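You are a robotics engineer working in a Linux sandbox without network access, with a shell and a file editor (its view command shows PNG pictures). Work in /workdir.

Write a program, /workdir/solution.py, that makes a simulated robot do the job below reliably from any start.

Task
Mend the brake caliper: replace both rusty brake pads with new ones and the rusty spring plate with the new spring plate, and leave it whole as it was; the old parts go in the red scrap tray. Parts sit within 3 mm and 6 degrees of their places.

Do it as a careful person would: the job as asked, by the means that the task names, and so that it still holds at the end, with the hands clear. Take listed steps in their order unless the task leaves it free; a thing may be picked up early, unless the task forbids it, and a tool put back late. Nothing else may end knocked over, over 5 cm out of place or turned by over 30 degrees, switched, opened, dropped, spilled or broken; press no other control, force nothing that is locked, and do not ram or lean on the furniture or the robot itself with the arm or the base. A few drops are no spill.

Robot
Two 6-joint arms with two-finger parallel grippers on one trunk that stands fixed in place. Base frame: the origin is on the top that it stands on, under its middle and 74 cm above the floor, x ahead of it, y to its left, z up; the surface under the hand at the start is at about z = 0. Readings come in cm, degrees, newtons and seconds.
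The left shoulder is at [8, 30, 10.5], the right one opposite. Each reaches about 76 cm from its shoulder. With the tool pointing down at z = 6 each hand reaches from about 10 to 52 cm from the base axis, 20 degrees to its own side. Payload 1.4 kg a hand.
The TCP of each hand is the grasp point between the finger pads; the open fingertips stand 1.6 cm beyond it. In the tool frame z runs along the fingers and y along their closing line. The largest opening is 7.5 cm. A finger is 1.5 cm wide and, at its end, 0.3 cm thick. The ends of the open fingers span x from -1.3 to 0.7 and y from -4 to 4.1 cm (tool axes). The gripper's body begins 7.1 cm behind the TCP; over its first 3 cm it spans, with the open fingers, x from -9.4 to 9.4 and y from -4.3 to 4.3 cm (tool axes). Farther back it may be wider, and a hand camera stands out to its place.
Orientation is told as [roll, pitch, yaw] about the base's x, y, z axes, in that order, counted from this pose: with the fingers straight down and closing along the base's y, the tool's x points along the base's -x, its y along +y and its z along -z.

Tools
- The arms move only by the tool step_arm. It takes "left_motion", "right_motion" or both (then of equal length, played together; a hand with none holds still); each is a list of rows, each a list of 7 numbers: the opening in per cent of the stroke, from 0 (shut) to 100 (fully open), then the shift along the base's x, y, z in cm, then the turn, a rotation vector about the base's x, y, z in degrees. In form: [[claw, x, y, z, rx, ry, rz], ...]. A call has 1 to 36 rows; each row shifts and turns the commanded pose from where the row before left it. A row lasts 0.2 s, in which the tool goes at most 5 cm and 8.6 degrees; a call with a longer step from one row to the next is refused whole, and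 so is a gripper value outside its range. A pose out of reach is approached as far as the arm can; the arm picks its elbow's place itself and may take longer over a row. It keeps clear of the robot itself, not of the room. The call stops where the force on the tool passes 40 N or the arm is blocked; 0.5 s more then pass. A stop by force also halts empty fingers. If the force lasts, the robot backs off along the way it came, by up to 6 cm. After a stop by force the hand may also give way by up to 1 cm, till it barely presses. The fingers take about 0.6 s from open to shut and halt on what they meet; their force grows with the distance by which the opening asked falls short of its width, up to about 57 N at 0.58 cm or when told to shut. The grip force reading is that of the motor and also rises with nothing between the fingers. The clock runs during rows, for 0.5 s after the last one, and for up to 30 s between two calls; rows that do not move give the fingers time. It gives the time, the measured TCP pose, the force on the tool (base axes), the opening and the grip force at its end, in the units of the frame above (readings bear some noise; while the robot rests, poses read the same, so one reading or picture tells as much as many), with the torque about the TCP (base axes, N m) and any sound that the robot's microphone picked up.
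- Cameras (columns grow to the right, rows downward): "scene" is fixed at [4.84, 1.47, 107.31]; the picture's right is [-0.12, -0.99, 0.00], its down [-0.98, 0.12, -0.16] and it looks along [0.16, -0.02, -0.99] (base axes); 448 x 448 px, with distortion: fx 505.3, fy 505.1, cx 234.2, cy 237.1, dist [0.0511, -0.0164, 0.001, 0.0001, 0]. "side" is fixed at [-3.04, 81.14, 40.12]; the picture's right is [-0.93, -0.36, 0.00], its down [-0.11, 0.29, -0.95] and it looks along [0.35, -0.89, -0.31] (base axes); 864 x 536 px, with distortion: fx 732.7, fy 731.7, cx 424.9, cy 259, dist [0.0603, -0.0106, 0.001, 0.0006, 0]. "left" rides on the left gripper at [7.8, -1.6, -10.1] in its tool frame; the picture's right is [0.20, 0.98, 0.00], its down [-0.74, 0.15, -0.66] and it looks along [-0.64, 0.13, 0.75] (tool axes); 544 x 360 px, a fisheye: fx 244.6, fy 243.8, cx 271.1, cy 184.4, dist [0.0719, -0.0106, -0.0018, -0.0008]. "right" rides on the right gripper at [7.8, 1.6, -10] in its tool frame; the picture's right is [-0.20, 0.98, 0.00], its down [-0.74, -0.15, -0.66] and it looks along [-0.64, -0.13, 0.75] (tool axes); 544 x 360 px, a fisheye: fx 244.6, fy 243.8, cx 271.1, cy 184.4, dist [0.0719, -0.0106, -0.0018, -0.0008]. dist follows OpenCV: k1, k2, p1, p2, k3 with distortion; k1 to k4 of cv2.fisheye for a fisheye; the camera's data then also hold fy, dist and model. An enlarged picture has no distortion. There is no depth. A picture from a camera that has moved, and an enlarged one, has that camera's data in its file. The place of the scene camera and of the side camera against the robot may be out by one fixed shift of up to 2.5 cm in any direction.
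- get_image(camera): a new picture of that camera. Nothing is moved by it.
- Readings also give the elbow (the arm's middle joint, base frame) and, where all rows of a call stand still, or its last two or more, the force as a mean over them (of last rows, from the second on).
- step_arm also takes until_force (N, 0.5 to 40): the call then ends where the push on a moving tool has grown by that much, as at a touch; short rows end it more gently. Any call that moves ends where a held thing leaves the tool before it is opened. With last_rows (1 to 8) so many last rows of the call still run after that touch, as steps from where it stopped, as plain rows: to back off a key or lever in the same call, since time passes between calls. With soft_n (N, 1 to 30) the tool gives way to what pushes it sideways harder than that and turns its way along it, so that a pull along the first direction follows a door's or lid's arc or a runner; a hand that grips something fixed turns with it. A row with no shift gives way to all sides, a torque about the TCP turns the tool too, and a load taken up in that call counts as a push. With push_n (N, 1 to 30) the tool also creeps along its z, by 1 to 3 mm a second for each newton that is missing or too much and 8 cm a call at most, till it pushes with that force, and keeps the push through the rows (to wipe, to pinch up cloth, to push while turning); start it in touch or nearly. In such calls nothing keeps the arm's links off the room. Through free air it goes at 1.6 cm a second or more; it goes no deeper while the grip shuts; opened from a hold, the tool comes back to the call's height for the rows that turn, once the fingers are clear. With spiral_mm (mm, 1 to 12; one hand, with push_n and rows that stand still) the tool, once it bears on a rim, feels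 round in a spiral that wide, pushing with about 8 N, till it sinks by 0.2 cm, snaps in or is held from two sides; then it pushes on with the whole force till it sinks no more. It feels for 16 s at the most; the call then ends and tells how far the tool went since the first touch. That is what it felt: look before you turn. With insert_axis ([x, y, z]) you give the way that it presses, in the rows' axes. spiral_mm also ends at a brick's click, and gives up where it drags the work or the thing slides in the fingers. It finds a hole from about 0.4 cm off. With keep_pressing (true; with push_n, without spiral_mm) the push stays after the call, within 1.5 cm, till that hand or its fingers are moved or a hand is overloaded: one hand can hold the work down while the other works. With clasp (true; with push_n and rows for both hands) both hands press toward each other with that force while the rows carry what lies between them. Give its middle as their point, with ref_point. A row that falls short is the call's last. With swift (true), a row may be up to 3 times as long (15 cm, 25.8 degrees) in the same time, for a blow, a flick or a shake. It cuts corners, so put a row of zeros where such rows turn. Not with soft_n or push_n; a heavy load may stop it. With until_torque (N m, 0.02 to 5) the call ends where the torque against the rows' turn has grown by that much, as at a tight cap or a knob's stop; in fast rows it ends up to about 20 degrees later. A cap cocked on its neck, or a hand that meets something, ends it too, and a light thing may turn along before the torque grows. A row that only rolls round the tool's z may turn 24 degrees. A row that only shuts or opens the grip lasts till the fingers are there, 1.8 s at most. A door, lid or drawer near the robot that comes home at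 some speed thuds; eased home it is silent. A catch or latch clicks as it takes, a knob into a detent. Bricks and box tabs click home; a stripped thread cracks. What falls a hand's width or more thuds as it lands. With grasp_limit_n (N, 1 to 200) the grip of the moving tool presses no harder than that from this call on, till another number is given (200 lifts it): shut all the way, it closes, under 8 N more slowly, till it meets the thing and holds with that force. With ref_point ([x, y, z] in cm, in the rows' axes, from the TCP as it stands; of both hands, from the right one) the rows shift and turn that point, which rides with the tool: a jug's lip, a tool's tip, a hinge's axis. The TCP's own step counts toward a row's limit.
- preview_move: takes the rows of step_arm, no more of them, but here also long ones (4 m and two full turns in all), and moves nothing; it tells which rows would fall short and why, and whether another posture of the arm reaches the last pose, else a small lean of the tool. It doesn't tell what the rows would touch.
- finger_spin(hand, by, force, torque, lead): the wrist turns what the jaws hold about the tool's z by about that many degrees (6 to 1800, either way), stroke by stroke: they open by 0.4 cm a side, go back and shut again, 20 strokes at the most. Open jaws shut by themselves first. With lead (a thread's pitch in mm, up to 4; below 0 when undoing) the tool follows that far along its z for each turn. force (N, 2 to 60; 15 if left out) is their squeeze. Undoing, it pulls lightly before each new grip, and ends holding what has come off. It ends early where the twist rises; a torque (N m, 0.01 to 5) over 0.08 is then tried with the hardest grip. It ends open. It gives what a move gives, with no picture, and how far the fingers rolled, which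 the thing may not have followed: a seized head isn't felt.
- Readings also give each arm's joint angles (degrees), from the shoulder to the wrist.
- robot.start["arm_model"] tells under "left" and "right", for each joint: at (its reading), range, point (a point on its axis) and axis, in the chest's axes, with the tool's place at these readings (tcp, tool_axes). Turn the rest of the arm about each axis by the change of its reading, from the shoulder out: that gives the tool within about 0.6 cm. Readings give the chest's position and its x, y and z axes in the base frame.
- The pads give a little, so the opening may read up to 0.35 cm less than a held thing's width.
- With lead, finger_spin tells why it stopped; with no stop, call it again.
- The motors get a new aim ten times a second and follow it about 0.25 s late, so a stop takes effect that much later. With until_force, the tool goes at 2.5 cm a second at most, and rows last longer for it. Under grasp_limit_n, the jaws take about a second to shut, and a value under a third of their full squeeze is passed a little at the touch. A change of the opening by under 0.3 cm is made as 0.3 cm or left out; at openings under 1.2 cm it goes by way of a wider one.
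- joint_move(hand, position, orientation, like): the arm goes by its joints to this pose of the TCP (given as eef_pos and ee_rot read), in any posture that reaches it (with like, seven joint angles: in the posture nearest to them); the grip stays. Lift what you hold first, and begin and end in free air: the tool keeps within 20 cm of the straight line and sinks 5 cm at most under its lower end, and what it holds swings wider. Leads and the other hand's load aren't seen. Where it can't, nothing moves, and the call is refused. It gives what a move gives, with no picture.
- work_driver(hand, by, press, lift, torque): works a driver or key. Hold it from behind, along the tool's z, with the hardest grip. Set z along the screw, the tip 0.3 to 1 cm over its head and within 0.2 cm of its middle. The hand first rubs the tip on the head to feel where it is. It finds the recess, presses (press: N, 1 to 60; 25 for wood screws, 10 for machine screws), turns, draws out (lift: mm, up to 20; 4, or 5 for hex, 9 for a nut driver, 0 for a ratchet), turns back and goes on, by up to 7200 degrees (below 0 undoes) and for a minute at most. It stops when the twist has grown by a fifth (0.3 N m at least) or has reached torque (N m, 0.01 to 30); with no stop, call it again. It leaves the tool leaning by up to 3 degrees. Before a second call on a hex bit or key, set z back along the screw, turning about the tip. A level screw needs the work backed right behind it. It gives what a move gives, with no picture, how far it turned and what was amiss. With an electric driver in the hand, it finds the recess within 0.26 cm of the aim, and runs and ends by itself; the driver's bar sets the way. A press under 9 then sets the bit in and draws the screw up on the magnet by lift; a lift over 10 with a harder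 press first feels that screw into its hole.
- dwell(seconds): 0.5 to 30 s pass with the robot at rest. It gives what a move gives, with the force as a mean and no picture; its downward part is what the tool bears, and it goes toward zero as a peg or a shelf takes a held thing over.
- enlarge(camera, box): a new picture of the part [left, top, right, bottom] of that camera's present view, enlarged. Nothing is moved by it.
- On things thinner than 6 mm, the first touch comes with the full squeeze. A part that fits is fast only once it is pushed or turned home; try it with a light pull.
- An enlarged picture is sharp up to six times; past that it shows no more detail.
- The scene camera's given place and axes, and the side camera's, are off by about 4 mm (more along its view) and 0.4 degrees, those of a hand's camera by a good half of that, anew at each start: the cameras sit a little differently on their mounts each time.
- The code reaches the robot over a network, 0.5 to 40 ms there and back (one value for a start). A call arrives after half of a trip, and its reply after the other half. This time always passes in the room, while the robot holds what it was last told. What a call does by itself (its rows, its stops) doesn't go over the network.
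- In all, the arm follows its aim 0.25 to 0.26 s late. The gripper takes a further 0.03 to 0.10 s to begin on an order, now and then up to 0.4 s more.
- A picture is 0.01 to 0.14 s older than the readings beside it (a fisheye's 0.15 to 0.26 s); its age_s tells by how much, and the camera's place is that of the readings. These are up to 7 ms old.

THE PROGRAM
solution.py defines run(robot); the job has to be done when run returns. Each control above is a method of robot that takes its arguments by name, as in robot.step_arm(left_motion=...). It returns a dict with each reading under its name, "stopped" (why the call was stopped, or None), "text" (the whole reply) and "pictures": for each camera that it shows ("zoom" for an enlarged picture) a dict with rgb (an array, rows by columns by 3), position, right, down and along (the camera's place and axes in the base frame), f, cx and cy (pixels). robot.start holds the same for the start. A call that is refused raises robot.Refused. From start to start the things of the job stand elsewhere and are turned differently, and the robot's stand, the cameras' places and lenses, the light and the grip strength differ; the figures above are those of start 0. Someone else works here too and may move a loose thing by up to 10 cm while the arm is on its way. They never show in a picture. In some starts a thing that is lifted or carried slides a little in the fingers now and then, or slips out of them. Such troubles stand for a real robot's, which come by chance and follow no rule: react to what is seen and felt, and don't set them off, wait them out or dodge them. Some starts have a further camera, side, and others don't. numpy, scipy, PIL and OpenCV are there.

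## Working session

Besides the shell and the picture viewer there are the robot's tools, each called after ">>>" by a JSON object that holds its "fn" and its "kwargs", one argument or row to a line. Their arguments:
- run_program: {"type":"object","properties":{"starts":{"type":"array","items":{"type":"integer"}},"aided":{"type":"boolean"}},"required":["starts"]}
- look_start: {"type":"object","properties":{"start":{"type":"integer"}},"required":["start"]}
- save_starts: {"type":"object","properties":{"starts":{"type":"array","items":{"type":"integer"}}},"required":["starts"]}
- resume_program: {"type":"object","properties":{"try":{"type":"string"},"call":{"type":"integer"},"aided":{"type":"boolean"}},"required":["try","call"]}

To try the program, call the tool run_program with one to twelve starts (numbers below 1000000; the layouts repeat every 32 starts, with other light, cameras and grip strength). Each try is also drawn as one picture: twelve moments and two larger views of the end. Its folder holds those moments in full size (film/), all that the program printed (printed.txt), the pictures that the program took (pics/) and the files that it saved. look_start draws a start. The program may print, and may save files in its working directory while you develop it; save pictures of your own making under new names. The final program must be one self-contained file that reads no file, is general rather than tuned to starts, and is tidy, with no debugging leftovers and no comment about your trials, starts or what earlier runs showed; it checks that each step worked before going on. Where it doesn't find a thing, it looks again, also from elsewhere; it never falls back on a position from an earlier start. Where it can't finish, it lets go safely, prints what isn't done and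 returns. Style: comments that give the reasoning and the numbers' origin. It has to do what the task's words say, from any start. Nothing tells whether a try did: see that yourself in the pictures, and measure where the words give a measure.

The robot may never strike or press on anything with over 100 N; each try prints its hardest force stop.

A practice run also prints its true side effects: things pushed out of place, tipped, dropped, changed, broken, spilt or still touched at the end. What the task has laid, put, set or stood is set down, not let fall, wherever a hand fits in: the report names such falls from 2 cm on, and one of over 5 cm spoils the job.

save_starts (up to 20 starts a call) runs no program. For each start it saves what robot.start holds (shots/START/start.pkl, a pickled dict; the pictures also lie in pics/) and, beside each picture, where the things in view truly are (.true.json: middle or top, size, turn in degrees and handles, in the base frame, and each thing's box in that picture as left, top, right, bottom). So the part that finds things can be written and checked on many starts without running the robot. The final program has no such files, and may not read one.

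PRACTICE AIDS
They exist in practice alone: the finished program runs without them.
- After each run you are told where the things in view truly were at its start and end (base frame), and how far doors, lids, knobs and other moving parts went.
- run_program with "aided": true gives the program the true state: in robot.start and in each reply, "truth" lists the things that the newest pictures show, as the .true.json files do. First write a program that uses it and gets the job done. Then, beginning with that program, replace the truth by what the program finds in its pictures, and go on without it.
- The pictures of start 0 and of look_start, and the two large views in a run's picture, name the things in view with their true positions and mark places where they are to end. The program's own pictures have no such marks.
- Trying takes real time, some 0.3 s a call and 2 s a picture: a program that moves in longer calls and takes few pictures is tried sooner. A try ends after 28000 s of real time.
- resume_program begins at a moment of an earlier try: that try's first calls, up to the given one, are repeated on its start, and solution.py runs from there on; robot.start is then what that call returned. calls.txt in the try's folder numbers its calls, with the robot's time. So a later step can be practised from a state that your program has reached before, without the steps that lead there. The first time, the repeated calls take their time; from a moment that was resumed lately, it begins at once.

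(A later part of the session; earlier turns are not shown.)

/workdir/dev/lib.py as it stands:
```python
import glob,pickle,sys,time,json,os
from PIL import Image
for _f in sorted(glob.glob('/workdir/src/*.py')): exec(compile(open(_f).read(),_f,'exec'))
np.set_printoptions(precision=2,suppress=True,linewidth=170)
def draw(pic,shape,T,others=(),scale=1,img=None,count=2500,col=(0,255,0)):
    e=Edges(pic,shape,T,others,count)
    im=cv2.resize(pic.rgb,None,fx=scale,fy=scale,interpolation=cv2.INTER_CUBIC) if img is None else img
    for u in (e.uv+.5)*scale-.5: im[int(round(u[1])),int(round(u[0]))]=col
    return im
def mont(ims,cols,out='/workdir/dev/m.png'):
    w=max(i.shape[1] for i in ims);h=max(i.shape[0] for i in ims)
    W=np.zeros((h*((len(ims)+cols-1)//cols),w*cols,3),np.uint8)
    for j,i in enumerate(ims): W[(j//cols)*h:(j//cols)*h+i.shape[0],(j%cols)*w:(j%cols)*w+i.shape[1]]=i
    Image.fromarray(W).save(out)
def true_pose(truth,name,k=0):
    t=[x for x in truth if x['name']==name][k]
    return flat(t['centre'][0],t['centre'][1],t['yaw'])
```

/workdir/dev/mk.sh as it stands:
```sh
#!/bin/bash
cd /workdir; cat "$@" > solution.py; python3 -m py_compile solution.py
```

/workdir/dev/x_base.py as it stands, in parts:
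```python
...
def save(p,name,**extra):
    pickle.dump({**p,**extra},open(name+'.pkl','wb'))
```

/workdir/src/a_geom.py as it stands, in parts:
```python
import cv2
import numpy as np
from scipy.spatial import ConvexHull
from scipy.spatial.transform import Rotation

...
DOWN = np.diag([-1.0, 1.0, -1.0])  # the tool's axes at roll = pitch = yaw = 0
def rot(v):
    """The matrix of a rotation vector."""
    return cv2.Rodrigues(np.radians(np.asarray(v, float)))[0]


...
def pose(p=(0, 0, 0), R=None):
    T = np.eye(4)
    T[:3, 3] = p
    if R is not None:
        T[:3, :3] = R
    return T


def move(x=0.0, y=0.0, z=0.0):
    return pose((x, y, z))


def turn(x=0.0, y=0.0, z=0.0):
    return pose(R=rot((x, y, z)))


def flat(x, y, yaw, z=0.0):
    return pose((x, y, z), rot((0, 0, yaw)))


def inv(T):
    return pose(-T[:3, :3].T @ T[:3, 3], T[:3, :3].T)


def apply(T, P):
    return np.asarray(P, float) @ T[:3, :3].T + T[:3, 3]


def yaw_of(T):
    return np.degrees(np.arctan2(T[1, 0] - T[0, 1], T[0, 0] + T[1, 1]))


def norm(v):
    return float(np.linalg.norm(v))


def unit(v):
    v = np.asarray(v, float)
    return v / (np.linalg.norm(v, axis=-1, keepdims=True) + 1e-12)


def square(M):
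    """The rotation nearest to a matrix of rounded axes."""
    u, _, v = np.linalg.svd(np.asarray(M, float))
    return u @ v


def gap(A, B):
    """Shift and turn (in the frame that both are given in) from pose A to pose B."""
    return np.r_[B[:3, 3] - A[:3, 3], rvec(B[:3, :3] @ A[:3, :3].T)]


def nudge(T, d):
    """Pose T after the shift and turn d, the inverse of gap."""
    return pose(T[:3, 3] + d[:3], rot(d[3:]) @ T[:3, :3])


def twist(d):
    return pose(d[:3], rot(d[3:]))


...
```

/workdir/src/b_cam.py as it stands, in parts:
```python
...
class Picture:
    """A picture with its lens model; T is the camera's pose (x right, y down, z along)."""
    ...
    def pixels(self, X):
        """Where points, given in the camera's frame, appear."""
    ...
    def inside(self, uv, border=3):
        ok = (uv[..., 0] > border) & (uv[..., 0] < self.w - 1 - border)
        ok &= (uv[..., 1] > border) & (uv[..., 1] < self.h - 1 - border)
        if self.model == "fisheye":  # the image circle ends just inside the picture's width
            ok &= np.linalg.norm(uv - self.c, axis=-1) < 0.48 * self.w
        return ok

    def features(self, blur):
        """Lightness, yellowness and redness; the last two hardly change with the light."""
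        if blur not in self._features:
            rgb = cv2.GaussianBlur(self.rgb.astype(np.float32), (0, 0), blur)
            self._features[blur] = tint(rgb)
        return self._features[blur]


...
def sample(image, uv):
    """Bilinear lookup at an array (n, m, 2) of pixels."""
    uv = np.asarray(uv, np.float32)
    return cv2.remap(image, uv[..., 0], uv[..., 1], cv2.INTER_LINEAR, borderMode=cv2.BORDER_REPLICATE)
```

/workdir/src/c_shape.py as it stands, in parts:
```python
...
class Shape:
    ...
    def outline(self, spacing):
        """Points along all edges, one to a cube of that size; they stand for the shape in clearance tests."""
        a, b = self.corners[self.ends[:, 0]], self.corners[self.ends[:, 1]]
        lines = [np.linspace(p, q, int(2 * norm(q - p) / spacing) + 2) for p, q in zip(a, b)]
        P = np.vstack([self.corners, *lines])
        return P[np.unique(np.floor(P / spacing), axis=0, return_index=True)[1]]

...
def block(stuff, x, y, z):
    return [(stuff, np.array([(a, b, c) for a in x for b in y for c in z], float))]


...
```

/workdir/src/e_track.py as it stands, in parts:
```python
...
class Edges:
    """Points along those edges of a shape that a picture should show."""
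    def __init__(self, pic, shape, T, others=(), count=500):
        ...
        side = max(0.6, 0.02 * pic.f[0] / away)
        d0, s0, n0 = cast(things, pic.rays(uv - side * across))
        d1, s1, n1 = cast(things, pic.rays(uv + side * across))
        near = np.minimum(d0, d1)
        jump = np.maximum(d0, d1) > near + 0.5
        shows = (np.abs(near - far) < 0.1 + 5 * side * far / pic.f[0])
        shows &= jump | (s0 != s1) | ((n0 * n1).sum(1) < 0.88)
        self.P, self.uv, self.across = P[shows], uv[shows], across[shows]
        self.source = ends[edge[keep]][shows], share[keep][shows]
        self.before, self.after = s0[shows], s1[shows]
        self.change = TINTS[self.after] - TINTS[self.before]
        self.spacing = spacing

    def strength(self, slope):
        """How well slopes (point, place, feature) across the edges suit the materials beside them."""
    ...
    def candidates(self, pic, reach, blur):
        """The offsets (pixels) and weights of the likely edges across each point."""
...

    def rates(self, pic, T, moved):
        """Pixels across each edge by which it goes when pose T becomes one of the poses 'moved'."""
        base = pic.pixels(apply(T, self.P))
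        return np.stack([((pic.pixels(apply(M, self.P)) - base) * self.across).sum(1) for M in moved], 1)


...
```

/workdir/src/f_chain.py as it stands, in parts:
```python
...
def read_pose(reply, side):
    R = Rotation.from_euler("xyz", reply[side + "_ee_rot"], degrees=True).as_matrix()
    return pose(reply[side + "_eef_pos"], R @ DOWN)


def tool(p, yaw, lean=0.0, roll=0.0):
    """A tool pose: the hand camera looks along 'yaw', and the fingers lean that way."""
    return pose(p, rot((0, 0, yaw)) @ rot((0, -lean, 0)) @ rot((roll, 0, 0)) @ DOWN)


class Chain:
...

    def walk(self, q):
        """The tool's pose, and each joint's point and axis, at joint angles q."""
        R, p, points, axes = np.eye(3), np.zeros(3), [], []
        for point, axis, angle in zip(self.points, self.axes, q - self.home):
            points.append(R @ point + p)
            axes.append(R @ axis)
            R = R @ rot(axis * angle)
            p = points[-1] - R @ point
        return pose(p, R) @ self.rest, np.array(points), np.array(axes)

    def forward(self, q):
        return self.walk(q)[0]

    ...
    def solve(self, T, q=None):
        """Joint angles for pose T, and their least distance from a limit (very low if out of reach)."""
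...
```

View /workdir/dev/m.png

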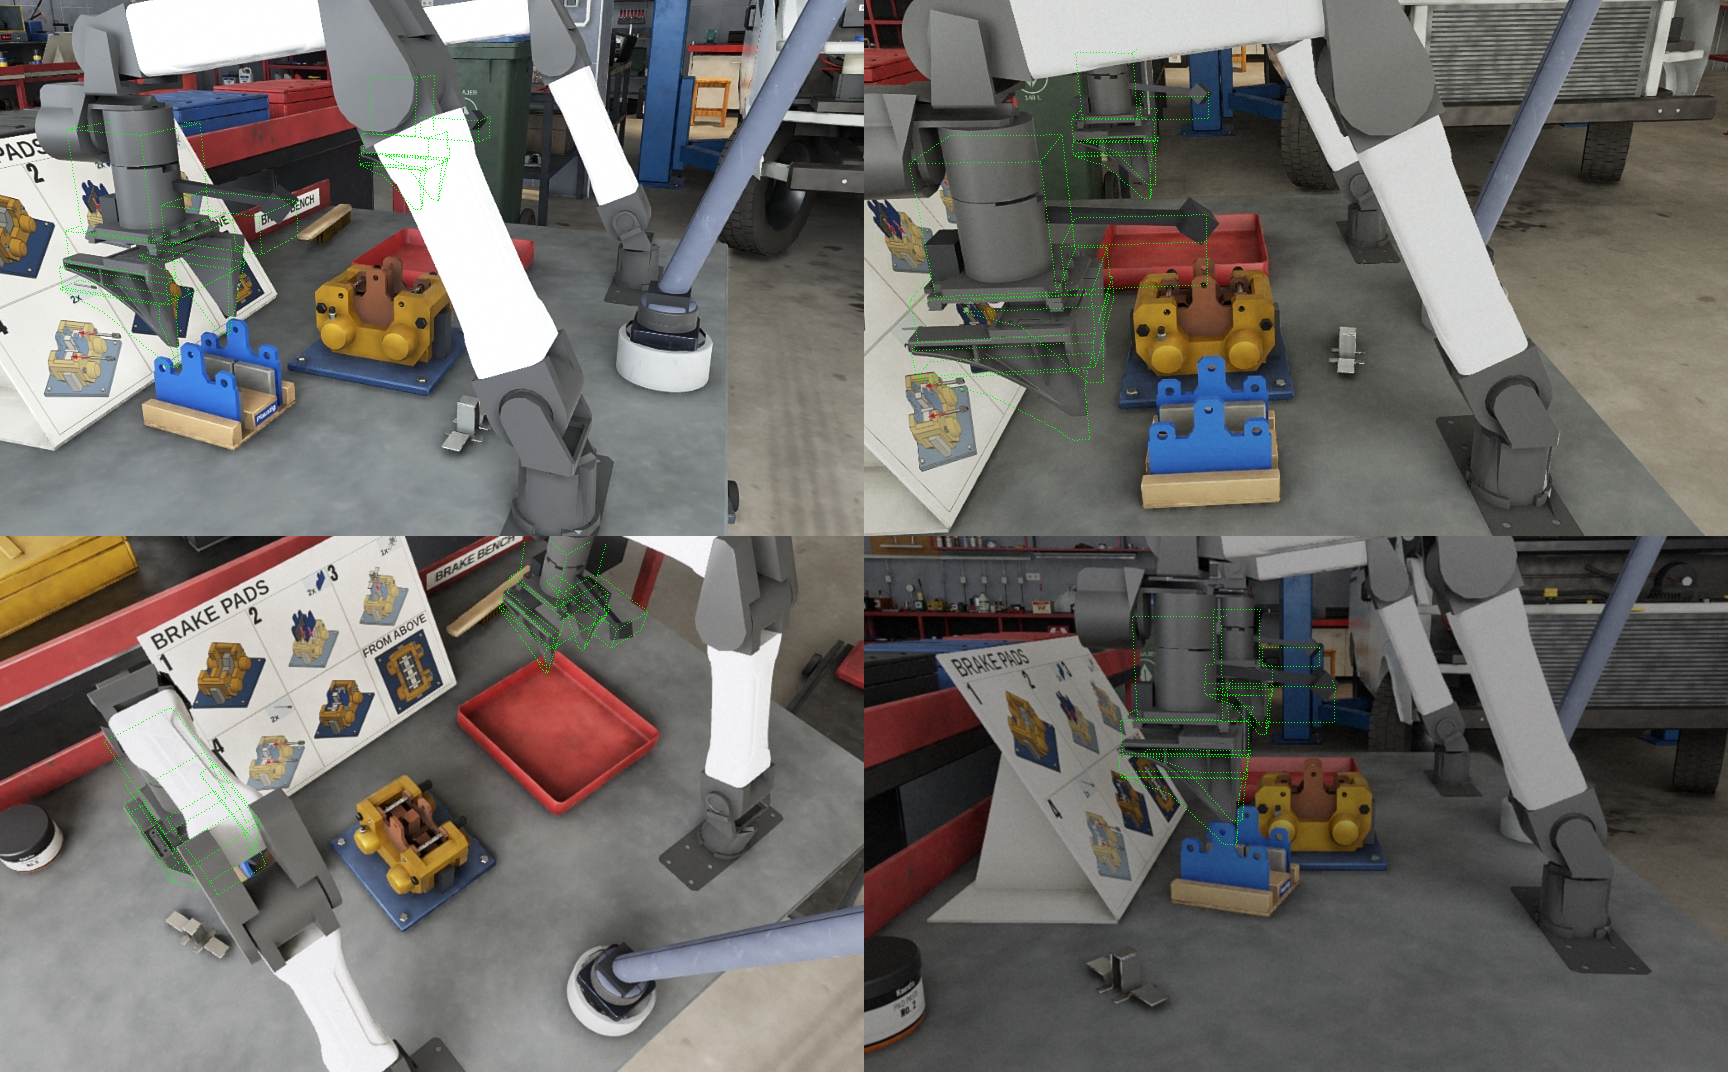

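```bash
cd /workdir && python3 - <<'E'
s=open('src/e_track.py').read()
s=s.replace("        self.source = ends[edge[keep]][shows], share[keep][shows]\n","")
s=s[:s.index("    def rates(")]
s+='''    def rates(self, pic, T):
        """Pixels by which each edge goes across itself per unit of the six shifts and turns of pose T."""
        base = pic.pixels(apply(T, self.P))
        moved = [pic.pixels(apply(T @ twist(d), self.P)) - base for d in np.eye(6) * 0.01]
        return np.stack([(m * self.across).sum(1) for m in moved], 1) / 0.01

    def best_shift(self, pic, reach, blur):
        """The shift in the picture that lays the most edges on seen ones."""
        image, across = pic.features(blur), self.across.astype(np.float32)
        gx, gy = (cv2.Sobel(image, cv2.CV_32F, k, 1 - k) * (0.31 * (blur + 0.5)) for k in (1, 0))
        a = np.arange(-np.ceil(reach / blur), np.ceil(reach / blur) + 1) * blur
        shifts = np.stack(np.meshgrid(a, a), -1).reshape(-1, 2)
        uv = self.uv[:, None] + shifts
        s = self.strength(sample(gx, uv) * across[:, :1, None] + sample(gy, uv) * across[:, 1:, None]) ** 2
        score = (s / (s + 0.15 ** 2) * pic.inside(uv)).mean(0)
        return shifts[score.argmax()], score.max()


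class Fit:
    """A shape's pose T, as fitted to a picture from a guess.

    slack: how far off (cm) the guess may be. prior: the doubt of the guess in the shape's own six
    shifts and turns. others: (shape, pose) of what may hide it or lie behind it.
    score is the share of its edges that the picture shows; spread the covariance of the pose.
    """

    def __init__(self, pic, shape, guess, others, slack, prior):
        self.T, self.score, self.count, self.spread = guess, 0.0, 0, np.diag(np.square(prior))
        first = T = inv(pic.T) @ guess
        others = [(s, inv(pic.T) @ M) for s, M in others]
        scale = pic.f[0] / norm(apply(T, shape.middle))
        finest = max(1.0, 0.025 * scale)  # the models are true to about 0.025 cm
        width, stiffness = max(0.5 * slack * scale, finest), np.linalg.inv(self.spread)
        if width > 4 * finest:
            edges, blur = Edges(pic, shape, T, others, 300), max(1.5, width / 8)
            if len(edges.P) < 12:
                return
            shift, _ = edges.best_shift(pic, 2 * width, blur)
            middle = edges.P.mean(0)
            rate = (pic.pixels(apply(T, middle + 0.01 * np.eye(3))) - pic.pixels(apply(T, middle))).T / 0.01
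            gain = self.spread[:3, :3] @ rate.T
            T = T @ pose(gain @ np.linalg.solve(rate @ gain + np.eye(2), shift))
            width = max(3 * blur, 2 * finest)
        for w in np.geomspace(width, finest, 2 + int(2 * np.log(width / finest))):
            edges = Edges(pic, shape, T, others, 800)
            if len(edges.P) < 12:
                return
            offset, weight = edges.candidates(pic, 2.5 * w, round(max(0.7, w / 3), 1))
            J, x, strayed = edges.rates(pic, T), np.zeros(6), gap(np.eye(4), inv(first) @ T)
            for k in range(6):
                like = weight * np.exp(-0.5 * ((offset - (J @ x)[:, None]) / (w * (1 - 0.07 * k))) ** 2)
                total = like.sum(1)
                seen = (like * offset).sum(1) / (total + 1e-9)
                belief = total / (total + 0.15) / (10 * w * w)  # some ten neighbours err together
                H = J.T @ (J * belief[:, None]) + stiffness
                x = np.linalg.solve(H, J.T @ (belief * seen) - stiffness @ strayed)
            T = T @ twist(x)
        self.T, self.score, self.count, self.spread = pic.T @ T, like.max(1).mean(), len(J), np.linalg.inv(H)


'''
open('src/e_track.py','w').write(s)
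E
cat > src/g_arm.py <<'E'
# ---------------------------------------------------------------------------
# The working arm: its calibration and its moves
# ---------------------------------------------------------------------------

class Trouble(Exception):
    """A step did not go as meant."""


STROKE = 7.5
# Degrees by which friction keeps each joint behind its aim; the aim leads by as much.
LAG = np.array([0.09, 0.19, 0.17, 0.6, 0.6, 0.63])
# The unknowns of the calibration, and their doubt before the first picture: the joints' zeros,
# the give of the outer four per N m of weight, the arm's mount, the camera's mount, and the
# x, y and yaw of the caliper, which is bolted down and so serves as the yardstick.
ZERO, GIVE, MOUNT, EYE, MARK = slice(0, 6), slice(6, 10), slice(10, 16), slice(16, 22), slice(22, 25)
DOUBT = np.array([1.5, 1.5, 1.5, 2.5, 2.5, 2.5, 0.15, 0.25, 0.3, 0.3, 0.7, 0.7, 0.7, 1, 1, 0.5,
                  0.2, 0.25, 0.3, 0.22, 0.22, 0.22, 5, 5, 10])


class Arm:
    """Poses and joint angles given to and by this class are the true ones, not the readings."""

    def __init__(self, robot, side):
        self.robot, self.side = robot, side
        self.chain, self.real = Chain(robot.start, side), Chain(robot.start, side)
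        self.error, self.doubt = np.zeros(25), np.diag(DOUBT ** 2)
        self.error[GIVE] = 0.1, 0.4, 0.5, 0.8
        self.reading, self.drift, self.opening = self.chain.home, np.zeros(6), STROKE
        self.take(robot.start)
        self.aim = read_pose(robot.start, side)
        self.lens = Picture(robot.start["pictures"][side])
        self.eye = inv(self.aim) @ self.lens.T

    def take(self, reply):
        self.reading = self.chain.solve(read_pose(reply, self.side), self.reading)[0]
        self.q = self.reading + self.bend(self.reading, self.error)
        self.T = self.real.forward(self.q)
        self.width = reply[self.side + "_finger_gap"]
        self.force = np.array(reply[self.side + "_ft_force"])

    # -- calibration

    def bend(self, q, error):
        """True less read joint angles."""
        T, points, axes = self.chain.walk(q)
        # Rough middles and masses (kg) of the forearm, the two wrist motors and the hand.
        middles = np.array([(points[2] + points[3]) / 2, points[3], points[4], T[:3, 3] - 11 * T[:3, 2]])
        weights = np.outer([0.9, 0.4, 0.35, 0.8], (0, 0, -0.1))
        load = [axes[j] @ np.cross(middles[j - 2:] - points[j], weights[j - 2:]).sum(0) for j in range(2, 6)]
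        return error[ZERO] + np.r_[0, 0, error[GIVE] * load]

    def camera(self, error):
        q = self.reading + self.bend(self.reading, error)
        return twist(error[MOUNT]) @ self.chain.forward(q) @ self.eye @ twist(error[EYE])

    def learn(self, pic, fit, is_mark):
        """A Kalman step from a fit of the caliper, or of a thing that stands level on the bench."""
        seen = inv(pic.T) @ fit.T
        level = flat(*fit.T[:2, 3], yaw_of(fit.T))

        def miss(error):
            return gap(np.eye(4), inv(flat(*error[MARK]) if is_mark else level) @ self.camera(error) @ seen)

        r = miss(self.error)
        J = np.stack([miss(self.error + 0.01 * d) - r for d in np.eye(25)], 1) / 0.01
        # Play in the joints leaves about 0.04 cm and 0.15 degrees unexplained.
        noise = fit.spread + np.diag(np.square([0.04] * 3 + [0.15] * 3))
        if not is_mark:
            noise += np.diag([1e4, 1e4, 0, 0, 0, 1e4])
        weight = np.linalg.inv(J @ self.doubt @ J.T + noise)
        if r @ weight @ r > 60:  # far beyond chance for six numbers: a wrong fit
            return False
        gain = self.doubt @ J.T @ weight
        self.error, self.doubt = self.error - gain @ r, self.doubt - gain @ J @ self.doubt
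        self.real = self.chain.mounted(twist(self.error[MOUNT]), self.error[ZERO])
        self.q = self.reading + self.bend(self.reading, self.error)
        self.T = self.real.forward(self.q)
        pic.T = self.camera(self.error)
        fit.T = pic.T @ seen
        return True

    def picture(self, points=None):
        """The hand camera's picture; given points, only the part of it around them, enlarged."""
        box = None if points is None else self.frame(points)
        if box:
            reply = self.robot.enlarge(camera=self.side, box=box)
        else:
            reply = self.robot.get_image(camera=self.side)
        self.take(reply)
        pic = Picture(reply["pictures"]["zoom" if box else self.side])
        pic.T = self.camera(self.error)
        return pic

    def frame(self, points):
        uv = self.lens.pixels(apply(inv(self.camera(self.error)), points))
        size = np.array([self.lens.w, self.lens.h])
        low, high = np.clip(uv.min(0), 0, size), np.clip(uv.max(0), 0, size)
        side = max((high - low).max() + 20, 100)  # beyond six times, enlarging shows no more
        if side > 0.85 * self.lens.h:
            return None
        corner = np.clip((low + high - side) / 2, 0, size - side)
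        return [int(v) for v in (*corner, *(corner + side))]

    # -- moves

    def send(self, steps):
        rows = [[100 * self.opening / STROKE, *map(float, d)] for d in steps]
        for i in range(0, len(rows), 36):
            reply = self.robot.step_arm(**{self.side + "_motion": rows[i:i + 36]})
            self.take(reply)
            if reply["stopped"]:
                self.aim = read_pose(reply, self.side)
                raise Trouble(f"the move was stopped: {reply['stopped']}")

    def jaws(self, opening):
        self.opening = opening
        self.send([np.zeros(6)])

    def play(self, path, rest=0):
        """Go through joint angles, a row each, and rest for some rows."""
        steps, last, travel = [], self.q, np.zeros(6)
        for q in path:
            travel = np.clip(travel + q - last, -0.4, 0.4)
            aim = self.chain.forward(q - self.bend(q, self.error) + LAG * np.tanh(travel / 0.2) + self.drift)
            d = gap(self.aim, aim)
            n = int(max(norm(d[:3]) / 4.9, norm(d[3:]) / 8.5)) + 1
            steps += [d / n] * n
            self.aim, last = aim, q
        self.send(steps + [np.zeros(6)] * rest)

    def angles(self, T, near=None):
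        q, margin = self.real.solve(T, self.q if near is None else near)
        if margin < 0.5:
            raise Trouble("a pose is out of reach")
        return q

    def glide(self, *goals, pace=1.0, rest=0):
        """Straight lines through poses, at about 'pace' cm a row."""
        path, last = [self.q], self.T
        for goal in goals:
            d = gap(last, goal)
            n = int(max(norm(d[:3]), norm(d[3:]) / 3) / pace) + 1
            for k in range(1, n + 1):
                path.append(self.angles(nudge(last, d * k / n), path[-1]))
            last = goal
        self.play(path[1:], rest)

    def travel(self, corners, pace):
        """Straight lines in joint space, starting and ending gently."""
        corners = np.array([self.q, *corners])
        length = np.r_[0, np.cumsum(np.abs(np.diff(corners, axis=0) * (1.3, 1.3, 1, 1, 1, 0.6)).max(1) + 1e-6)]
        n = int(length[-1] / pace) + 3
        at = np.cumsum(np.minimum(np.minimum(np.arange(1, n + 1), np.arange(n, 0, -1)), 3))
        self.play(np.stack([np.interp(at / at[-1] * length[-1], length, c) for c in corners.T], 1), rest=1)

    def settle(self, goal, tolerance=0.1, point=(0, 0, 0), tries=5):
        """In free air, correct until a point that rides with the tool is where the goal puts it."""
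        for _ in range(tries):
            miss = norm(apply(goal, point) - apply(self.T, point))
            if miss < tolerance and norm(gap(goal, self.T)[3:]) < 5 * tolerance:
                break
            q = self.angles(goal)
            self.glide(goal)
            self.drift = np.clip(self.drift + 0.3 * (q - self.q), -0.8, 0.8)

    def push(self, start, shift, step, give):
        """Go from a pose along a line, a step a call; stop where the tool stays behind by more than 'give'."""
        n = int(np.ceil(norm(shift) / step))
        for k in range(1, n + 1):
            goal = pose(np.multiply(shift, k / n)) @ start
            self.play([self.angles(goal)])
            if gap(self.T, goal)[:3] @ unit(shift) > give:
                return False
        return True


E
python3 - <<'E'
s=open('/workdir/src/f_chain.py').read()
s=s.replace('''    def walk(self, q):''','''    def mounted(self, M, zero):
        """The same arm on a mount that is off by M, with joints that read less than they are by 'zero'."""
        other = copy.copy(self)
        other.points, other.axes, other.rest = apply(M, self.points), self.axes @ M[:3, :3].T, M @ self.rest
        other.low, other.high = self.low + zero, self.high + zero
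        return other

    def walk(self, q):''')
open('/workdir/src/f_chain.py','w').write(s)
s=open('/workdir/src/a_geom.py').read()
s=s.replace("import cv2\n","import copy\n\nimport cv2\n",1)
open('/workdir/src/a_geom.py','w').write(s)
E
cat > src/h_plan.py <<'E'
# ---------------------------------------------------------------------------
# Keeping clear
# ---------------------------------------------------------------------------

class Thing:
    def __init__(self, name, shape, T=None):
        self.name, self.shape, self.T = name, shape, T
        self.points = shape.outline(0.7)

    def middle(self):
        return apply(self.T, self.shape.middle)


FINGER_POINTS = [finger.outline(0.4) for finger in FINGERS]
PALM_POINTS = np.vstack([PALM.outline(1.5), CAMERA.outline(1.5)])


def hand_shapes(T, width):
    """What of the hand can hide things from its camera."""
    return [(FINGERS[0], T @ move(y=width / 2)), (FINGERS[1], T @ move(y=-width / 2)), (PALM, T)]


def rod(a, b, radius):
    """A box around a line, for the robot's own links."""
    cube = block(GREY, *[(-radius, radius)] * 3)[0][1]
    return [(GREY, np.vstack([cube + a, cube + b]))]


def distance(P, radius, obstacles, enough):
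    """The least distance of balls at P from the obstacles, counted up to 'enough'."""
    least = enough
    for shape, T in obstacles:
        local = (P - T[:3, 3]) @ T[:3, :3]
        near = np.maximum(shape.low - local, local - shape.high).max(1) - radius < least
        if near.any():
            least = min(least, (shape.distance(local[near]) - radius[near]).min())
    return least


class Planner:
    """Where the working arm may go among the things whose places are known."""

    def __init__(self, arm, things):
        self.arm, self.things, self.fixed = arm, things, []
        self.held, self.grip = None, None  # the thing in the hand, and its pose in the tool's frame

    def obstacles(self, *without):
        known = [t for t in self.things if t.T is not None and t is not self.held and t not in without]
        return [(t.shape, t.T) for t in known] + self.fixed

    def room(self, q, width, obstacles, load=None, enough=3.0):
        """The least distance of the arm, and of points that it carries, from the obstacles, the bench and itself."""
        T, joints, axes = self.arm.real.walk(q)
        hand = [FINGER_POINTS[0] + (0, width / 2, 0), FINGER_POINTS[1] - (0, width / 2, 0), PALM_POINTS]
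        hand = apply(T, np.vstack(hand + ([] if load is None else [load])))
        # The links are 8 cm thick; the wrist's yaw motor stands out along its axis.
        links = np.vstack([np.linspace(joints[1], joints[2], 6)[2:], np.linspace(joints[2], joints[3], 7),
                           joints[4] + 1.5 * axes[4]])
        P, radius = np.vstack([hand, links]), np.r_[np.zeros(len(hand)), np.full(len(links), 4.5)]
        own = np.vstack([np.linspace(joints[1], joints[2], 7), joints[0] - (0, 0, 3), joints[0]])
        itself = cdist(hand[::3], own).min() - 5.5
        return distance(P, radius, obstacles, min(enough, itself, (P[:, 2] - radius).min()))

    def load(self):
        return None if self.held is None else apply(self.grip, self.held.points)

    def bearing(self, p):
        to = np.asarray(p)[:2] - self.arm.real.base[:2]
        return np.degrees(np.arctan2(to[1], to[0]))

    def raised(self, q, height):
        """Joint angles with the tool at least that high, leaning outward as far as the wrist needs."""
        T = self.arm.real.forward(q)
        if T[2, 3] >= height:
            return q
        heading = rot((0, 0, self.bearing(T[:3, 3])))
        for lean in range(0, 50, 7):
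            up = pose((*T[:2, 3], height), rot(-lean * heading[:, 1]) @ T[:3, :3])
            solved, margin = self.arm.real.solve(up, q)
            if margin > 3:
                return solved
        return None

    def route(self, goal):
        """Corners of a free way to joint angles 'goal'; it goes up, over and down."""
        start, width, load, obstacles = self.arm.q, self.arm.opening, self.load(), self.obstacles()
        width = max(width, self.arm.width)
        ends = [self.room(q, width, obstacles, load) for q in (start, goal)]
        low, high = sorted(self.arm.real.forward(q)[2, 3] for q in (start, goal))
        far = norm(gap(self.arm.T, self.arm.real.forward(goal))[:2]) > 8
        # Long ways lead over the tallest loose things (9.2 cm), as these may have been moved.
        level = 12 + (2 if load is None else max(2, load[:, 2].max())) if far else low
        best, best_room = None, -np.inf
        for height in level + np.array([0, 3, 6, 10, 14]):
            corners = [start, self.raised(start, height), self.raised(goal, height), goal]
            if any(q is None for q in corners):
                continue
            qs = np.vstack([np.linspace(a, b, int(np.abs(b - a).max() / 2.5) + 2) for a, b in zip(corners, corners[1:])])
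            P = np.array([self.arm.real.forward(q)[:3, 3] for q in qs])
            # Near its ends a way cannot have more room than the ends have.
            wanted = np.minimum(2.0, np.minimum(*[end + 0.25 * np.linalg.norm(P - p, axis=1) - 0.3
                                                  for end, p in zip(ends, P[[0, -1]])]))
            spare = min(self.room(q, width, obstacles, load, 2.0) - w for q, w in zip(qs, wanted))
            if spare > best_room:
                best, best_room = corners[1:], spare
            if spare >= -1e-6:
                break
        if best_room < -0.8:
            raise Trouble("no free way was found")
        return best

    def go(self, T):
        q, margin = self.arm.real.solve(T)
        if margin < 0.5:
            raise Trouble("a pose is out of reach")
        self.arm.travel(self.route(q), pace=7 if self.held is None else 5)

    def vantage(self, target, away, spin=0, out=22, aside=0):
        """A free pose that has the target 'away' cm beyond the fingers, where the camera sees it well."""
        for more, less, farther in [(0, 1, 0), (8, 1, 0), (0, 0.7, 2), (16, 0.7, 0), (8, 0.4, 4), (25, 0.4, 4), (-10, 0, 4),
                                    (15, 0, 8), (35, 0, 8)]:
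            R = rot((0, 0, self.bearing(target))) @ rot((aside * less, -out - more, 0)) @ rot((0, 0, spin * less)) @ DOWN
            T = pose(target - (away + farther) * R[:, 2], R)
            q, margin = self.arm.real.solve(T)
            if margin > 4 and self.room(q, STROKE, self.obstacles(), self.load()) > 2.5:
                return T
        return None


E
sed -i 's/^from scipy.spatial.transform/from scipy.spatial.distance import cdist\nfrom scipy.spatial.transform/' src/a_geom.py
python3 - <<'E'
exec(open('/workdir/dev/lib.py').read())
print([len(p) for p in FINGER_POINTS],len(PALM_POINTS),len(NEW_PAD.outline(.7)))
class R: start=pickle.load(open('shots/5/start.pkl','rb'))
a=Arm(R,'left'); th=[Thing('c',CALIPER,flat(31.5,7,-90))]; p=Planner(a,th)
t=time.time(); T=p.vantage(np.array([31.5,7,6]),14); print(time.time()-t,T)
q=a.real.solve(T)[0]; t=time.time(); print(p.room(q,7.5,p.obstacles()),time.time()-t); t=time.time(); print(p.route(q),time.time()-t)
t=time.time(); a.real.solve(T); print(time.time()-t)
E
```

```text
[213, 227] 192 212
0.0014293193817138672 [[-0.69  0.67  0.28 27.6 ]
 [ 0.62  0.74 -0.25 10.51]
 [-0.37  0.   -0.93 18.98]
 [ 0.    0.    0.    1.  ]]
3.0 0.00023746490478515625
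[array([ 0.22, 25.29, 70.12, 84.6 , 89.61,  0.71]), array([42.03, -5.01, 94.74, 68.28, 90.  , -0.01]), array([42.03, -5.01, 94.74, 68.28, 90.  , -0.01])] 0.007409334182739258
0.0007450580596923828
```

```bash
cd /workdir && cat > dev/dbg.py <<'E'


# ---- development only: overlays of all fits
import os, pickle, time
from PIL import Image
np.set_printoptions(precision=2,suppress=True,linewidth=170)
_N=[0]; _NAMES={id(globals()[n]):n for n in 'CALIPER HOLDER TRAY PIN OLD_PAD NEW_PAD OLD_SPRING NEW_SPRING'.split()}
def overlay(pic,shape,T,others=(),name='',img=None,col=(0,255,0)):
    e=Edges(pic,shape,inv(pic.T)@T,[(s,inv(pic.T)@M) for s,M in others],1200)
    im=pic.rgb.copy() if img is None else img
    for u in e.uv: im[int(round(u[1])),int(round(u[0]))]=col
    return im
def savefit(pic,shape,f,others,tag='',guess=None):
    _N[0]+=1; n=f'f{_N[0]:03d}_{_NAMES.get(id(shape),"x")}{tag}'; im=overlay(pic,shape,f.T,others)
    cv2.putText(im,f'{n} {f.score:.2f} {f.count}',(4,14),0,.5,(255,0,255),1); Image.fromarray(im).save(n+'.jpg',quality=92)
    p=copy.copy(pic); p._features={}
    names=lambda s:_NAMES.get(id(s)) or {id(FINGERS[0]):'FINGERS[0]',id(FINGERS[1]):'FINGERS[1]',id(PALM):'PALM'}.get(id(s))
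    pickle.dump(dict(pic=p.__dict__,shape=names(shape),T=f.T,guess=guess,others=[(names(s),M) for s,M in others]),open(n+'.pkl','wb'))
    return n
E
cat > dev/x_pin.py <<'E'
def truth_pose(truth,name,k=0):
    t=[x for x in truth if x['name']==name][k]; return flat(t['centre'][0],t['centre'][1],t['yaw'])
LEVEL=(3,3,.3,.7,.7,8)
class X:
    def __init__(s,robot):
        s.robot=robot; tr=robot.start['truth']; C=truth_pose(tr,'rusty spring plate')
        s.cal=Thing('caliper',CALIPER,C); s.pins=[Thing('pin',PIN,C@M) for M in PIN_SEATS]; s.old=[Thing('old pad',OLD_PAD,C@M) for M in PAD_SEATS]
        s.ospr=Thing('old spring',OLD_SPRING,C@SPRING_SEAT); H=truth_pose(tr,'pad holder'); s.holder=Thing('holder',HOLDER,H)
        s.new=[Thing('new pad',NEW_PAD,H@M) for M in HOLDER_SEATS]; s.spr=Thing('new spring',NEW_SPRING,truth_pose(tr,'new spring plate'))
        s.tray=Thing('tray',TRAY,C@move(31.5,3.5))
        s.things=[s.cal,*s.pins,*s.old,s.ospr,s.holder,*s.new,s.spr,s.tray]
        s.arm=Arm(robot,'left' if C[1,3]>0 else 'right'); s.plan=Planner(s.arm,s.things); s.arm.error[MARK]=(*C[:2,3],yaw_of(C))
        s.inside=[*s.pins,*s.old,s.ospr]
    def others(s,t):
        p=s.plan
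        if p.held: p.held.T=s.arm.T@p.grip
        return [(o.shape,o.T) for o in s.things if o is not t]+hand_shapes(s.arm.T,s.arm.width)
    def fit(s,pic,t,slack,prior):
        o=s.others(t); f=Fit(pic,t.shape,t.T,o,slack,prior); n=savefit(pic,t.shape,f,o,guess=t.T)
        print(n,'%.2f'%f.score,f.count,gap(np.eye(4),inv(t.T)@f.T),'sd',np.sqrt(np.diag(f.spread))); return f
    def look_cal(s,slack=.5,learn=True,pic=None):
        pic=pic or s.arm.picture(); f=s.fit(pic,s.cal,slack,(slack*2,)*3+(slack*3+1,)*3)
        if learn and not s.arm.learn(pic,f,True): print('rejected')
        M=f.T@inv(s.cal.T)
        for t in [s.cal,*s.inside]: t.T=M@t.T
        return pic
    def calibrate(s):
        a=s.arm; a.glide(move(z=2.5)@a.T)
        for k,(away,spin,out,aside) in enumerate([(18,0,22,0),(15,-50,25,15),(13,-95,28,0),(13,-40,45,-15),(13,40,45,15),(13,95,28,0),(13,50,25,-20),(11,0,15,0),(12,0,25,30),(12,0,25,-30)]):
            T=s.plan.vantage(apply(s.cal.T,(0,0,6)),away,spin,out,aside)
            if T is None: print('no view',k); continue
            s.plan.go(T); s.look_cal(3 if k==0 else 1.5 if k<4 else .6)
        print(a.error,np.sqrt(np.diag(a.doubt)),flat(*a.error[MARK]))
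    def show(s,tag,goal):
        a=s.arm; R=s.cal.T[:3,:3]; d=gap(goal,a.T)
        print(tag,'p',apply(inv(s.cal.T),a.T[:3,3]),'e',d[:3]@R,d[3:]@R,'F',a.force@R,'w',a.width)
def pin_grasp(lean,roll,depth=.6):
    return turn(x=roll)@tool((1.45,0,0),0,lean)@move(z=depth-1.6)
def run(robot):
    s=X(robot); a=s.arm; s.calibrate()
    pin=s.pins[0]
    G=pin_grasp(20,0); a.opening=3.0
    s.plan.go(pin.T@G@move(z=-5)); s.look_cal(); pic=a.picture(apply(pin.T,PIN.corners)); pin.T=s.fit(pic,pin,.3,(.3,.1,.1,.01,.5,.5)).T
    print('pin in cal',gap(PIN_SEATS[0],inv(s.cal.T)@pin.T))
    goal=pin.T@G
    a.glide(goal@move(z=-1.5)); s.show('pre',goal@move(z=-1.5)); a.glide(goal); s.show('at',goal); a.settle(goal); s.show('settled',goal)
    s.look_cal(); print(s.plan.room(a.q,3,s.plan.obstacles(pin)))
    a.jaws(0); s.show('shut',goal); s.look_cal(learn=False)
    start=a.T.copy(); ax=s.cal.T[:3,0]
    for k,x in enumerate([.3,.6,.9,1.2,1.5,2,2.5,3,4,5,6]):
        g=pose(ax*x)@start; a.play([a.angles(g)]); s.show('pull %.1f'%x,g)
        if k in (2,4): robot.get_image(camera=a.side)
    s.inside.remove(pin); s.plan.held=pin; s.plan.grip=inv(start)@pin.T
    pic=s.look_cal(learn=False); f=s.fit(pic,pin,.8,(.5,.2,.3,.01,3,1)); print('pin in cal',gap(PIN_SEATS[0],inv(s.cal.T)@f.T))
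    for x in [5,4,3,2.5,2,1.5,1,.6,.3,0,-.3,-.6,-.9]:
        g=pose(ax*x)@start; a.play([a.angles(g)]); s.show('push %.1f'%x,g); print(a.robot_text if hasattr(a,'robot_text') else '',end='')
    pic=s.look_cal(learn=False); f=s.fit(pic,pin,.8,(.5,.2,.3,.01,3,1)); print('pin in cal',gap(PIN_SEATS[0],inv(s.cal.T)@f.T))
    a.play([a.angles(start)]); s.show('relax',start)
    for x in [.3,.6,.9,1.2,2,4,6,8,9.5]:
        g=pose(ax*x)@start; a.glide(g); s.show('pull %.1f'%x,g)
    pic=a.picture(apply(a.T@s.plan.grip,PIN.corners)); f=s.fit(pic,pin,.8,(.5,.2,.3,.01,3,1)); s.plan.grip=inv(a.T)@f.T
    # lay down
    W=s.cal.T@move(17,-8,.75)@turn(y=-2)
    s.plan.go(move(z=4)@W@inv(s.plan.grip)); a.glide(W@inv(s.plan.grip)); s.show('down',W@inv(s.plan.grip)); a.jaws(2.5); pin.T=a.T@s.plan.grip; s.plan.held=None
    a.glide(a.T@move(z=-5),rest=1)
    for k in range(3):
        pic=a.picture(); pin.T=s.fit(pic,pin,1.5,(1,1,.1,.01,1,10)).T; robot.dwell(seconds=10)
E
cat > dev/logger.py <<'E'
_take=Arm.take
def take(self,reply):
    _take(self,reply); self.last=reply
    for l in reply.get('text','').split('\n'):
        k=l.split(':')[0]
        if not (k.startswith(('left_','right_','clock','chest','picture')) or not l.strip()) and reply is not self.robot.start and 'camera' not in l: print('   >>',l[:200])
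Arm.take=take
E
dev/mk.sh src/*.py dev/dbg.py dev/logger.py dev/x_pin.py
```

```text
(no output)
```

>>> {"fn": "run_program", "kwargs": {
  "starts": [5],
  "aided": true
}}

```text
start 5: the program crashed; ended at 0 s after 0 calls; force stops 0; side effects: none; picture: runs/011_start5/film.png
truly, at the start (base frame, cm): new blue brake pad middle [30.9, 22.7, 4.8], turned -92.0 degrees; new blue brake pad middle [31.0, 28.3, 4.8], turned 88.0 degrees; new spring plate middle [15.8, 7.2, 1.7], turned -12.0 degrees; pad pin middle [27.7, 6.1, 8.4], turned -90.0 degrees; pad pin middle [35.3, 6.1, 8.4], turned -90.0 degrees; rusty brake pad middle [31.5, 5.2, 7.2], turned -90.0 degrees; rusty brake pad middle [31.5, 8.8, 7.2], turned 90.0 degrees; rusty spring plate middle [31.5, 7.0, 8.9], turned -90.0 degrees; red scrap tray inside top [35.0, -24.5, 0.4], turned -90.0 degrees; red scrap tray middle [35.0, -24.5, 1.8], turned -90.0 degrees; pad holder middle [31.0, 25.5, 1.2], turned -92.0 degrees; caliper brush middle [62.9, -35.5, 1.9], turned -81.0 degrees; leaflet middle [59.7, 9.5, 13.3], turned -93.0 degrees; caliper cleaner aerosol middle [67.0, 62.0, 10.0], turned -82.0 degrees
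truly, at the end (base frame, cm): new blue brake pad middle [30.9, 22.7, 4.8], turned -92.0 degrees; new blue brake pad middle [31.0, 28.3, 4.8], turned 88.0 degrees; new spring plate middle [15.8, 7.2, 1.7], turned -12.0 degrees; pad pin middle [27.7, 6.1, 8.4], turned -90.0 degrees; pad pin middle [35.3, 6.1, 8.4], turned -90.0 degrees; rusty brake pad middle [31.5, 5.2, 7.2], turned -90.0 degrees; rusty brake pad middle [31.5, 8.8, 7.2], turned 90.0 degrees; rusty spring plate middle [31.5, 7.0, 8.9], turned -90.0 degrees; red scrap tray inside top [35.0, -24.5, 0.4], turned -90.0 degrees; red scrap tray middle [35.0, -24.5, 1.8], turned -90.0 degrees; pad holder middle [31.0, 25.5, 1.2], turned -92.0 degrees; caliper brush middle [62.9, -35.5, 1.9], turned -81.0 degrees; leaflet middle [59.7, 9.5, 13.3], turned -93.0 degrees; caliper cleaner aerosol middle [67.0, 62.0, 10.0], turned -82.0 degrees
Traceback (most recent call last):
  File "solution.py", line 949, in run
    s=X(robot); a=s.arm; s.calibrate()
                         ~~~~~~~~~~~^^
  File "solution.py", line 937, in calibrate
    a=s.arm; a.glide(move(z=2.5)@a.T)
             ~~~~~~~^^^^^^^^^^^^^^^^^
  File "solution.py", line 722, in glide
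    path.append(self.angles(nudge(last, d * k / n), path[-1]))
                ~~~~~~~~~~~^^^^^^^^^^^^^^^^^^^^^^^^^^^^^^^^^^
  File "solution.py", line 712, in angles
    raise Trouble("a pose is out of reach")
<run_path>.Trouble: a pose is out of reach
```

```bash
cd /workdir && sed -i 's/a=s.arm; a.glide(move(z=2.5)@a.T)/a=s.arm; a.travel([s.plan.raised(a.q,19)],5)/' dev/x_pin.py && dev/mk.sh src/*.py dev/dbg.py dev/logger.py dev/x_pin.py
```

```text
(no output)
```

>>> {"fn": "run_program", "kwargs": {
  "starts": [5],
  "aided": true
}}

```text
start 5: the program crashed; ended at 5 s after 3 calls; force stops 0; side effects: none; picture: runs/012_start5/film.png
truly, at the start (base frame, cm): new blue brake pad middle [30.9, 22.7, 4.8], turned -92.0 degrees; new blue brake pad middle [31.0, 28.3, 4.8], turned 88.0 degrees; new spring plate middle [15.8, 7.2, 1.7], turned -12.0 degrees; pad pin middle [27.7, 6.1, 8.4], turned -90.0 degrees; pad pin middle [35.3, 6.1, 8.4], turned -90.0 degrees; rusty brake pad middle [31.5, 5.2, 7.2], turned -90.0 degrees; rusty brake pad middle [31.5, 8.8, 7.2], turned 90.0 degrees; rusty spring plate middle [31.5, 7.0, 8.9], turned -90.0 degrees; red scrap tray inside top [35.0, -24.5, 0.4], turned -90.0 degrees; red scrap tray middle [35.0, -24.5, 1.8], turned -90.0 degrees; pad holder middle [31.0, 25.5, 1.2], turned -92.0 degrees; caliper brush middle [62.9, -35.5, 1.9], turned -81.0 degrees; leaflet middle [59.7, 9.5, 13.3], turned -93.0 degrees; caliper cleaner aerosol middle [67.0, 62.0, 10.0], turned -82.0 degrees
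truly, at the end (base frame, cm): new blue brake pad middle [30.9, 22.7, 4.8], turned -92.0 degrees; new blue brake pad middle [31.0, 28.3, 4.8], turned 88.0 degrees; new spring plate middle [15.8, 7.2, 1.7], turned -12.0 degrees; pad pin middle [27.7, 6.1, 8.4], turned -90.0 degrees; pad pin middle [35.3, 6.1, 8.4], turned -90.0 degrees; rusty brake pad middle [31.5, 5.2, 7.2], turned -90.0 degrees; rusty brake pad middle [31.5, 8.8, 7.2], turned 90.0 degrees; rusty spring plate middle [31.5, 7.0, 8.9], turned -90.0 degrees; red scrap tray inside top [35.0, -24.5, 0.4], turned -90.0 degrees; red scrap tray middle [35.0, -24.5, 1.8], turned -90.0 degrees; pad holder middle [31.0, 25.5, 1.2], turned -92.0 degrees; caliper brush middle [62.9, -35.5, 1.9], turned -81.0 degrees; leaflet middle [59.7, 9.5, 13.3], turned -93.0 degrees
   >> left joints allow a turn about the tool's z of: [120.0, -120.0]
   >> left joints allow a turn about the tool's z of: [120.0, -120.0]
Traceback (most recent call last):
  File "solution.py", line 949, in run
    s=X(robot); a=s.arm; s.calibrate()
                         ~~~~~~~~~~~^^
  File "solution.py", line 941, in calibrate
    s.plan.go(T); s.look_cal(3 if k==0 else 1.5 if k<4 else .6)
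                  ~~~~~~~~~~^^^^^^^^^^^^^^^^^^^^^^^^^^^^^^^^^^^
  File "solution.py", line 931, in look_cal
    pic=pic or s.arm.picture(); f=s.fit(pic,s.cal,slack,(slack*2,)*3+(slack*3+1,)*3)
               ~~~~~~~~~~~~~^^
  File "solution.py", line 667, in picture
    self.take(reply)
    ~~~~~~~~~^^^^^^^
  File "solution.py", line 905, in take
    _take(self,reply); self.last=reply
    ~~~~~^^^^^^^^^^^^
  File "solution.py", line 613, in take
    self.reading = self.chain.solve(read_pose(reply, self.side), self.reading)[0]
                                    ~~~~~~~~~^^^^^^^^^^^^^^^^^^
  File "solution.py", line 518, in read_pose
    R = Rotation.from_euler("xyz", reply[side + "_ee_rot"], degrees=True).as_matrix()
                                   ~~~~~^^^^^^^^^^^^^^^^^^
KeyError: 'left_ee_rot'
```

```bash
cd /workdir; cat runs/012_start5/printed.txt | cut -c1-220
```

```text
   >> left joints allow a turn about the tool's z of: [120.0, -120.0]
   >> left joints allow a turn about the tool's z of: [120.0, -120.0]
Traceback (most recent call last):
  File "solution.py", line 949, in run
    s=X(robot); a=s.arm; s.calibrate()
                         ~~~~~~~~~~~^^
  File "solution.py", line 941, in calibrate
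    s.plan.go(T); s.look_cal(3 if k==0 else 1.5 if k<4 else .6)
                  ~~~~~~~~~~^^^^^^^^^^^^^^^^^^^^^^^^^^^^^^^^^^^
  File "solution.py", line 931, in look_cal
    pic=pic or s.arm.picture(); f=s.fit(pic,s.cal,slack,(slack*2,)*3+(slack*3+1,)*3)
               ~~~~~~~~~~~~~^^
  File "solution.py", line 667, in picture
    self.take(reply)
    ~~~~~~~~~^^^^^^^
  File "solution.py", line 905, in take
    _take(self,reply); self.last=reply
    ~~~~~^^^^^^^^^^^^
  File "solution.py", line 613, in take
    self.reading = self.chain.solve(read_pose(reply, self.side), self.reading)[0]
                                    ~~~~~~~~~^^^^^^^^^^^^^^^^^^
  File "solution.py", line 518, in read_pose
    R = Rotation.from_euler("xyz", reply[side + "_ee_rot"], degrees=True).as_matrix()
                                   ~~~~~^^^^^^^^^^^^^^^^^^
KeyError: 'left_ee_rot'
```

```bash
cd /workdir && python3 - <<'E'
s=open('src/g_arm.py').read()
s=s.replace('''    def take(self, reply):
        self.reading = self.chain.solve(read_pose(reply, self.side), self.reading)[0]
        self.q = self.reading + self.bend(self.reading, self.error)
        self.T = self.real.forward(self.q)
        self.width''','''    def locate(self, read):
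        self.reading = self.chain.solve(read, self.reading)[0]
        self.q = self.reading + self.bend(self.reading, self.error)
        self.T = self.real.forward(self.q)

    def take(self, reply):
        self.locate(read_pose(reply, self.side))
        self.width''')
s=s.replace('''        self.q = self.reading + self.bend(self.reading, self.error)
        self.T = self.real.forward(self.q)
        pic.T = self.camera(self.error)
        fit.T''','''        self.locate(self.chain.forward(self.reading))
        pic.T = self.camera(self.error)
        fit.T''')
s=s.replace('''        self.take(reply)
        pic = Picture(reply["pictures"]["zoom" if box else self.side])
''','''        pic = Picture(reply["pictures"]["zoom" if box else self.side])
        self.locate(pic.T @ inv(self.eye))
''')
open('src/g_arm.py','w').write(s)
s=open('dev/logger.py').read()
s=s.replace("('left_','right_',","('left_','right_','left joints','right joints',")
open('dev/logger.py','w').write(s)
E
python3 -c "
import pickle
d=pickle.load(open('/workdir/runs/007_start5/z03.pkl','rb')); print({k:v for k,v in d.items() if k not in('rgb','truth')})
d=pickle.load(open('/workdir/runs/007_start5/v03.pkl','rb')); print({k:v for k,v in d.items() if k not in('rgb','truth')})"
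dev/mk.sh src/*.py dev/dbg.py dev/logger.py dev/x_pin.py
```

```text
{'position': array([28.18, 13.41, 29.06]), 'right': array([ 0.5715, -0.7493,  0.3345]), 'down': array([-0.7966, -0.409 ,  0.4451]), 'along': array([-0.1967, -0.5208, -0.8307]), 'f': 659.2, 'cx': 311.6, 'cy': 620.8, 'age_s': 0.203, 'q': array([ 66.3,  -8.5, 106.1,  66.4, 107.1, -88.3]), 'tool': array([[ 0.83120878,  0.41050749,  0.37493408, 26.03      ],
       [ 0.48377506, -0.86637364, -0.12392902,  6.97      ],
       [ 0.27395922,  0.28439465, -0.91873066, 18.18      ],
       [ 0.        ,  0.        ,  0.        ,  1.        ]]), 'side': 'left', 'cmd': array([[ 0.83118947,  0.39806698,  0.38815813, 26.0007516 ],
       [ 0.47692184, -0.86931481, -0.1297587 ,  6.90925929],
       [ 0.28577896,  0.29297516, -0.91241216, 18.23866606],
       [ 0.        ,  0.        ,  0.        ,  1.        ]]), 'F': [2.1, -4.6, 3.4], 'gap': 7.51, 'what': 'cal'}
{'position': array([28.18, 13.41, 29.06]), 'right': array([ 0.5716, -0.7493,  0.3345]), 'down': array([-0.7966, -0.4091,  0.4451]), 'along': array([-0.1967, -0.5208, -0.8307]), 'f': 244.6, 'cx': 271.1, 'cy': 184.4, 'fy': 243.8, 'dist': array([ 0.0719, -0.0106, -0.0018, -0.0008]), 'model': 'fisheye', 'age_s': 0.196, 'q': array([ 66.3,  -8.5, 106.1,  66.4, 107.1, -88.3]), 'tool': array([[ 0.83120878,  0.41050749,  0.37493408, 26.03      ],
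       [ 0.48377506, -0.86637364, -0.12392902,  6.97      ],
       [ 0.27395922,  0.28439465, -0.91873066, 18.18      ],
       [ 0.        ,  0.        ,  0.        ,  1.        ]]), 'side': 'left', 'cmd': array([[ 0.83118947,  0.39806698,  0.38815813, 26.0007516 ],
       [ 0.47692184, -0.86931481, -0.1297587 ,  6.90925929],
       [ 0.28577896,  0.29297516, -0.91241216, 18.23866606],
       [ 0.        ,  0.        ,  0.        ,  1.        ]]), 'F': [2.1, -4.6, 3.4], 'gap': 7.51, 'what': 'cal'}
```

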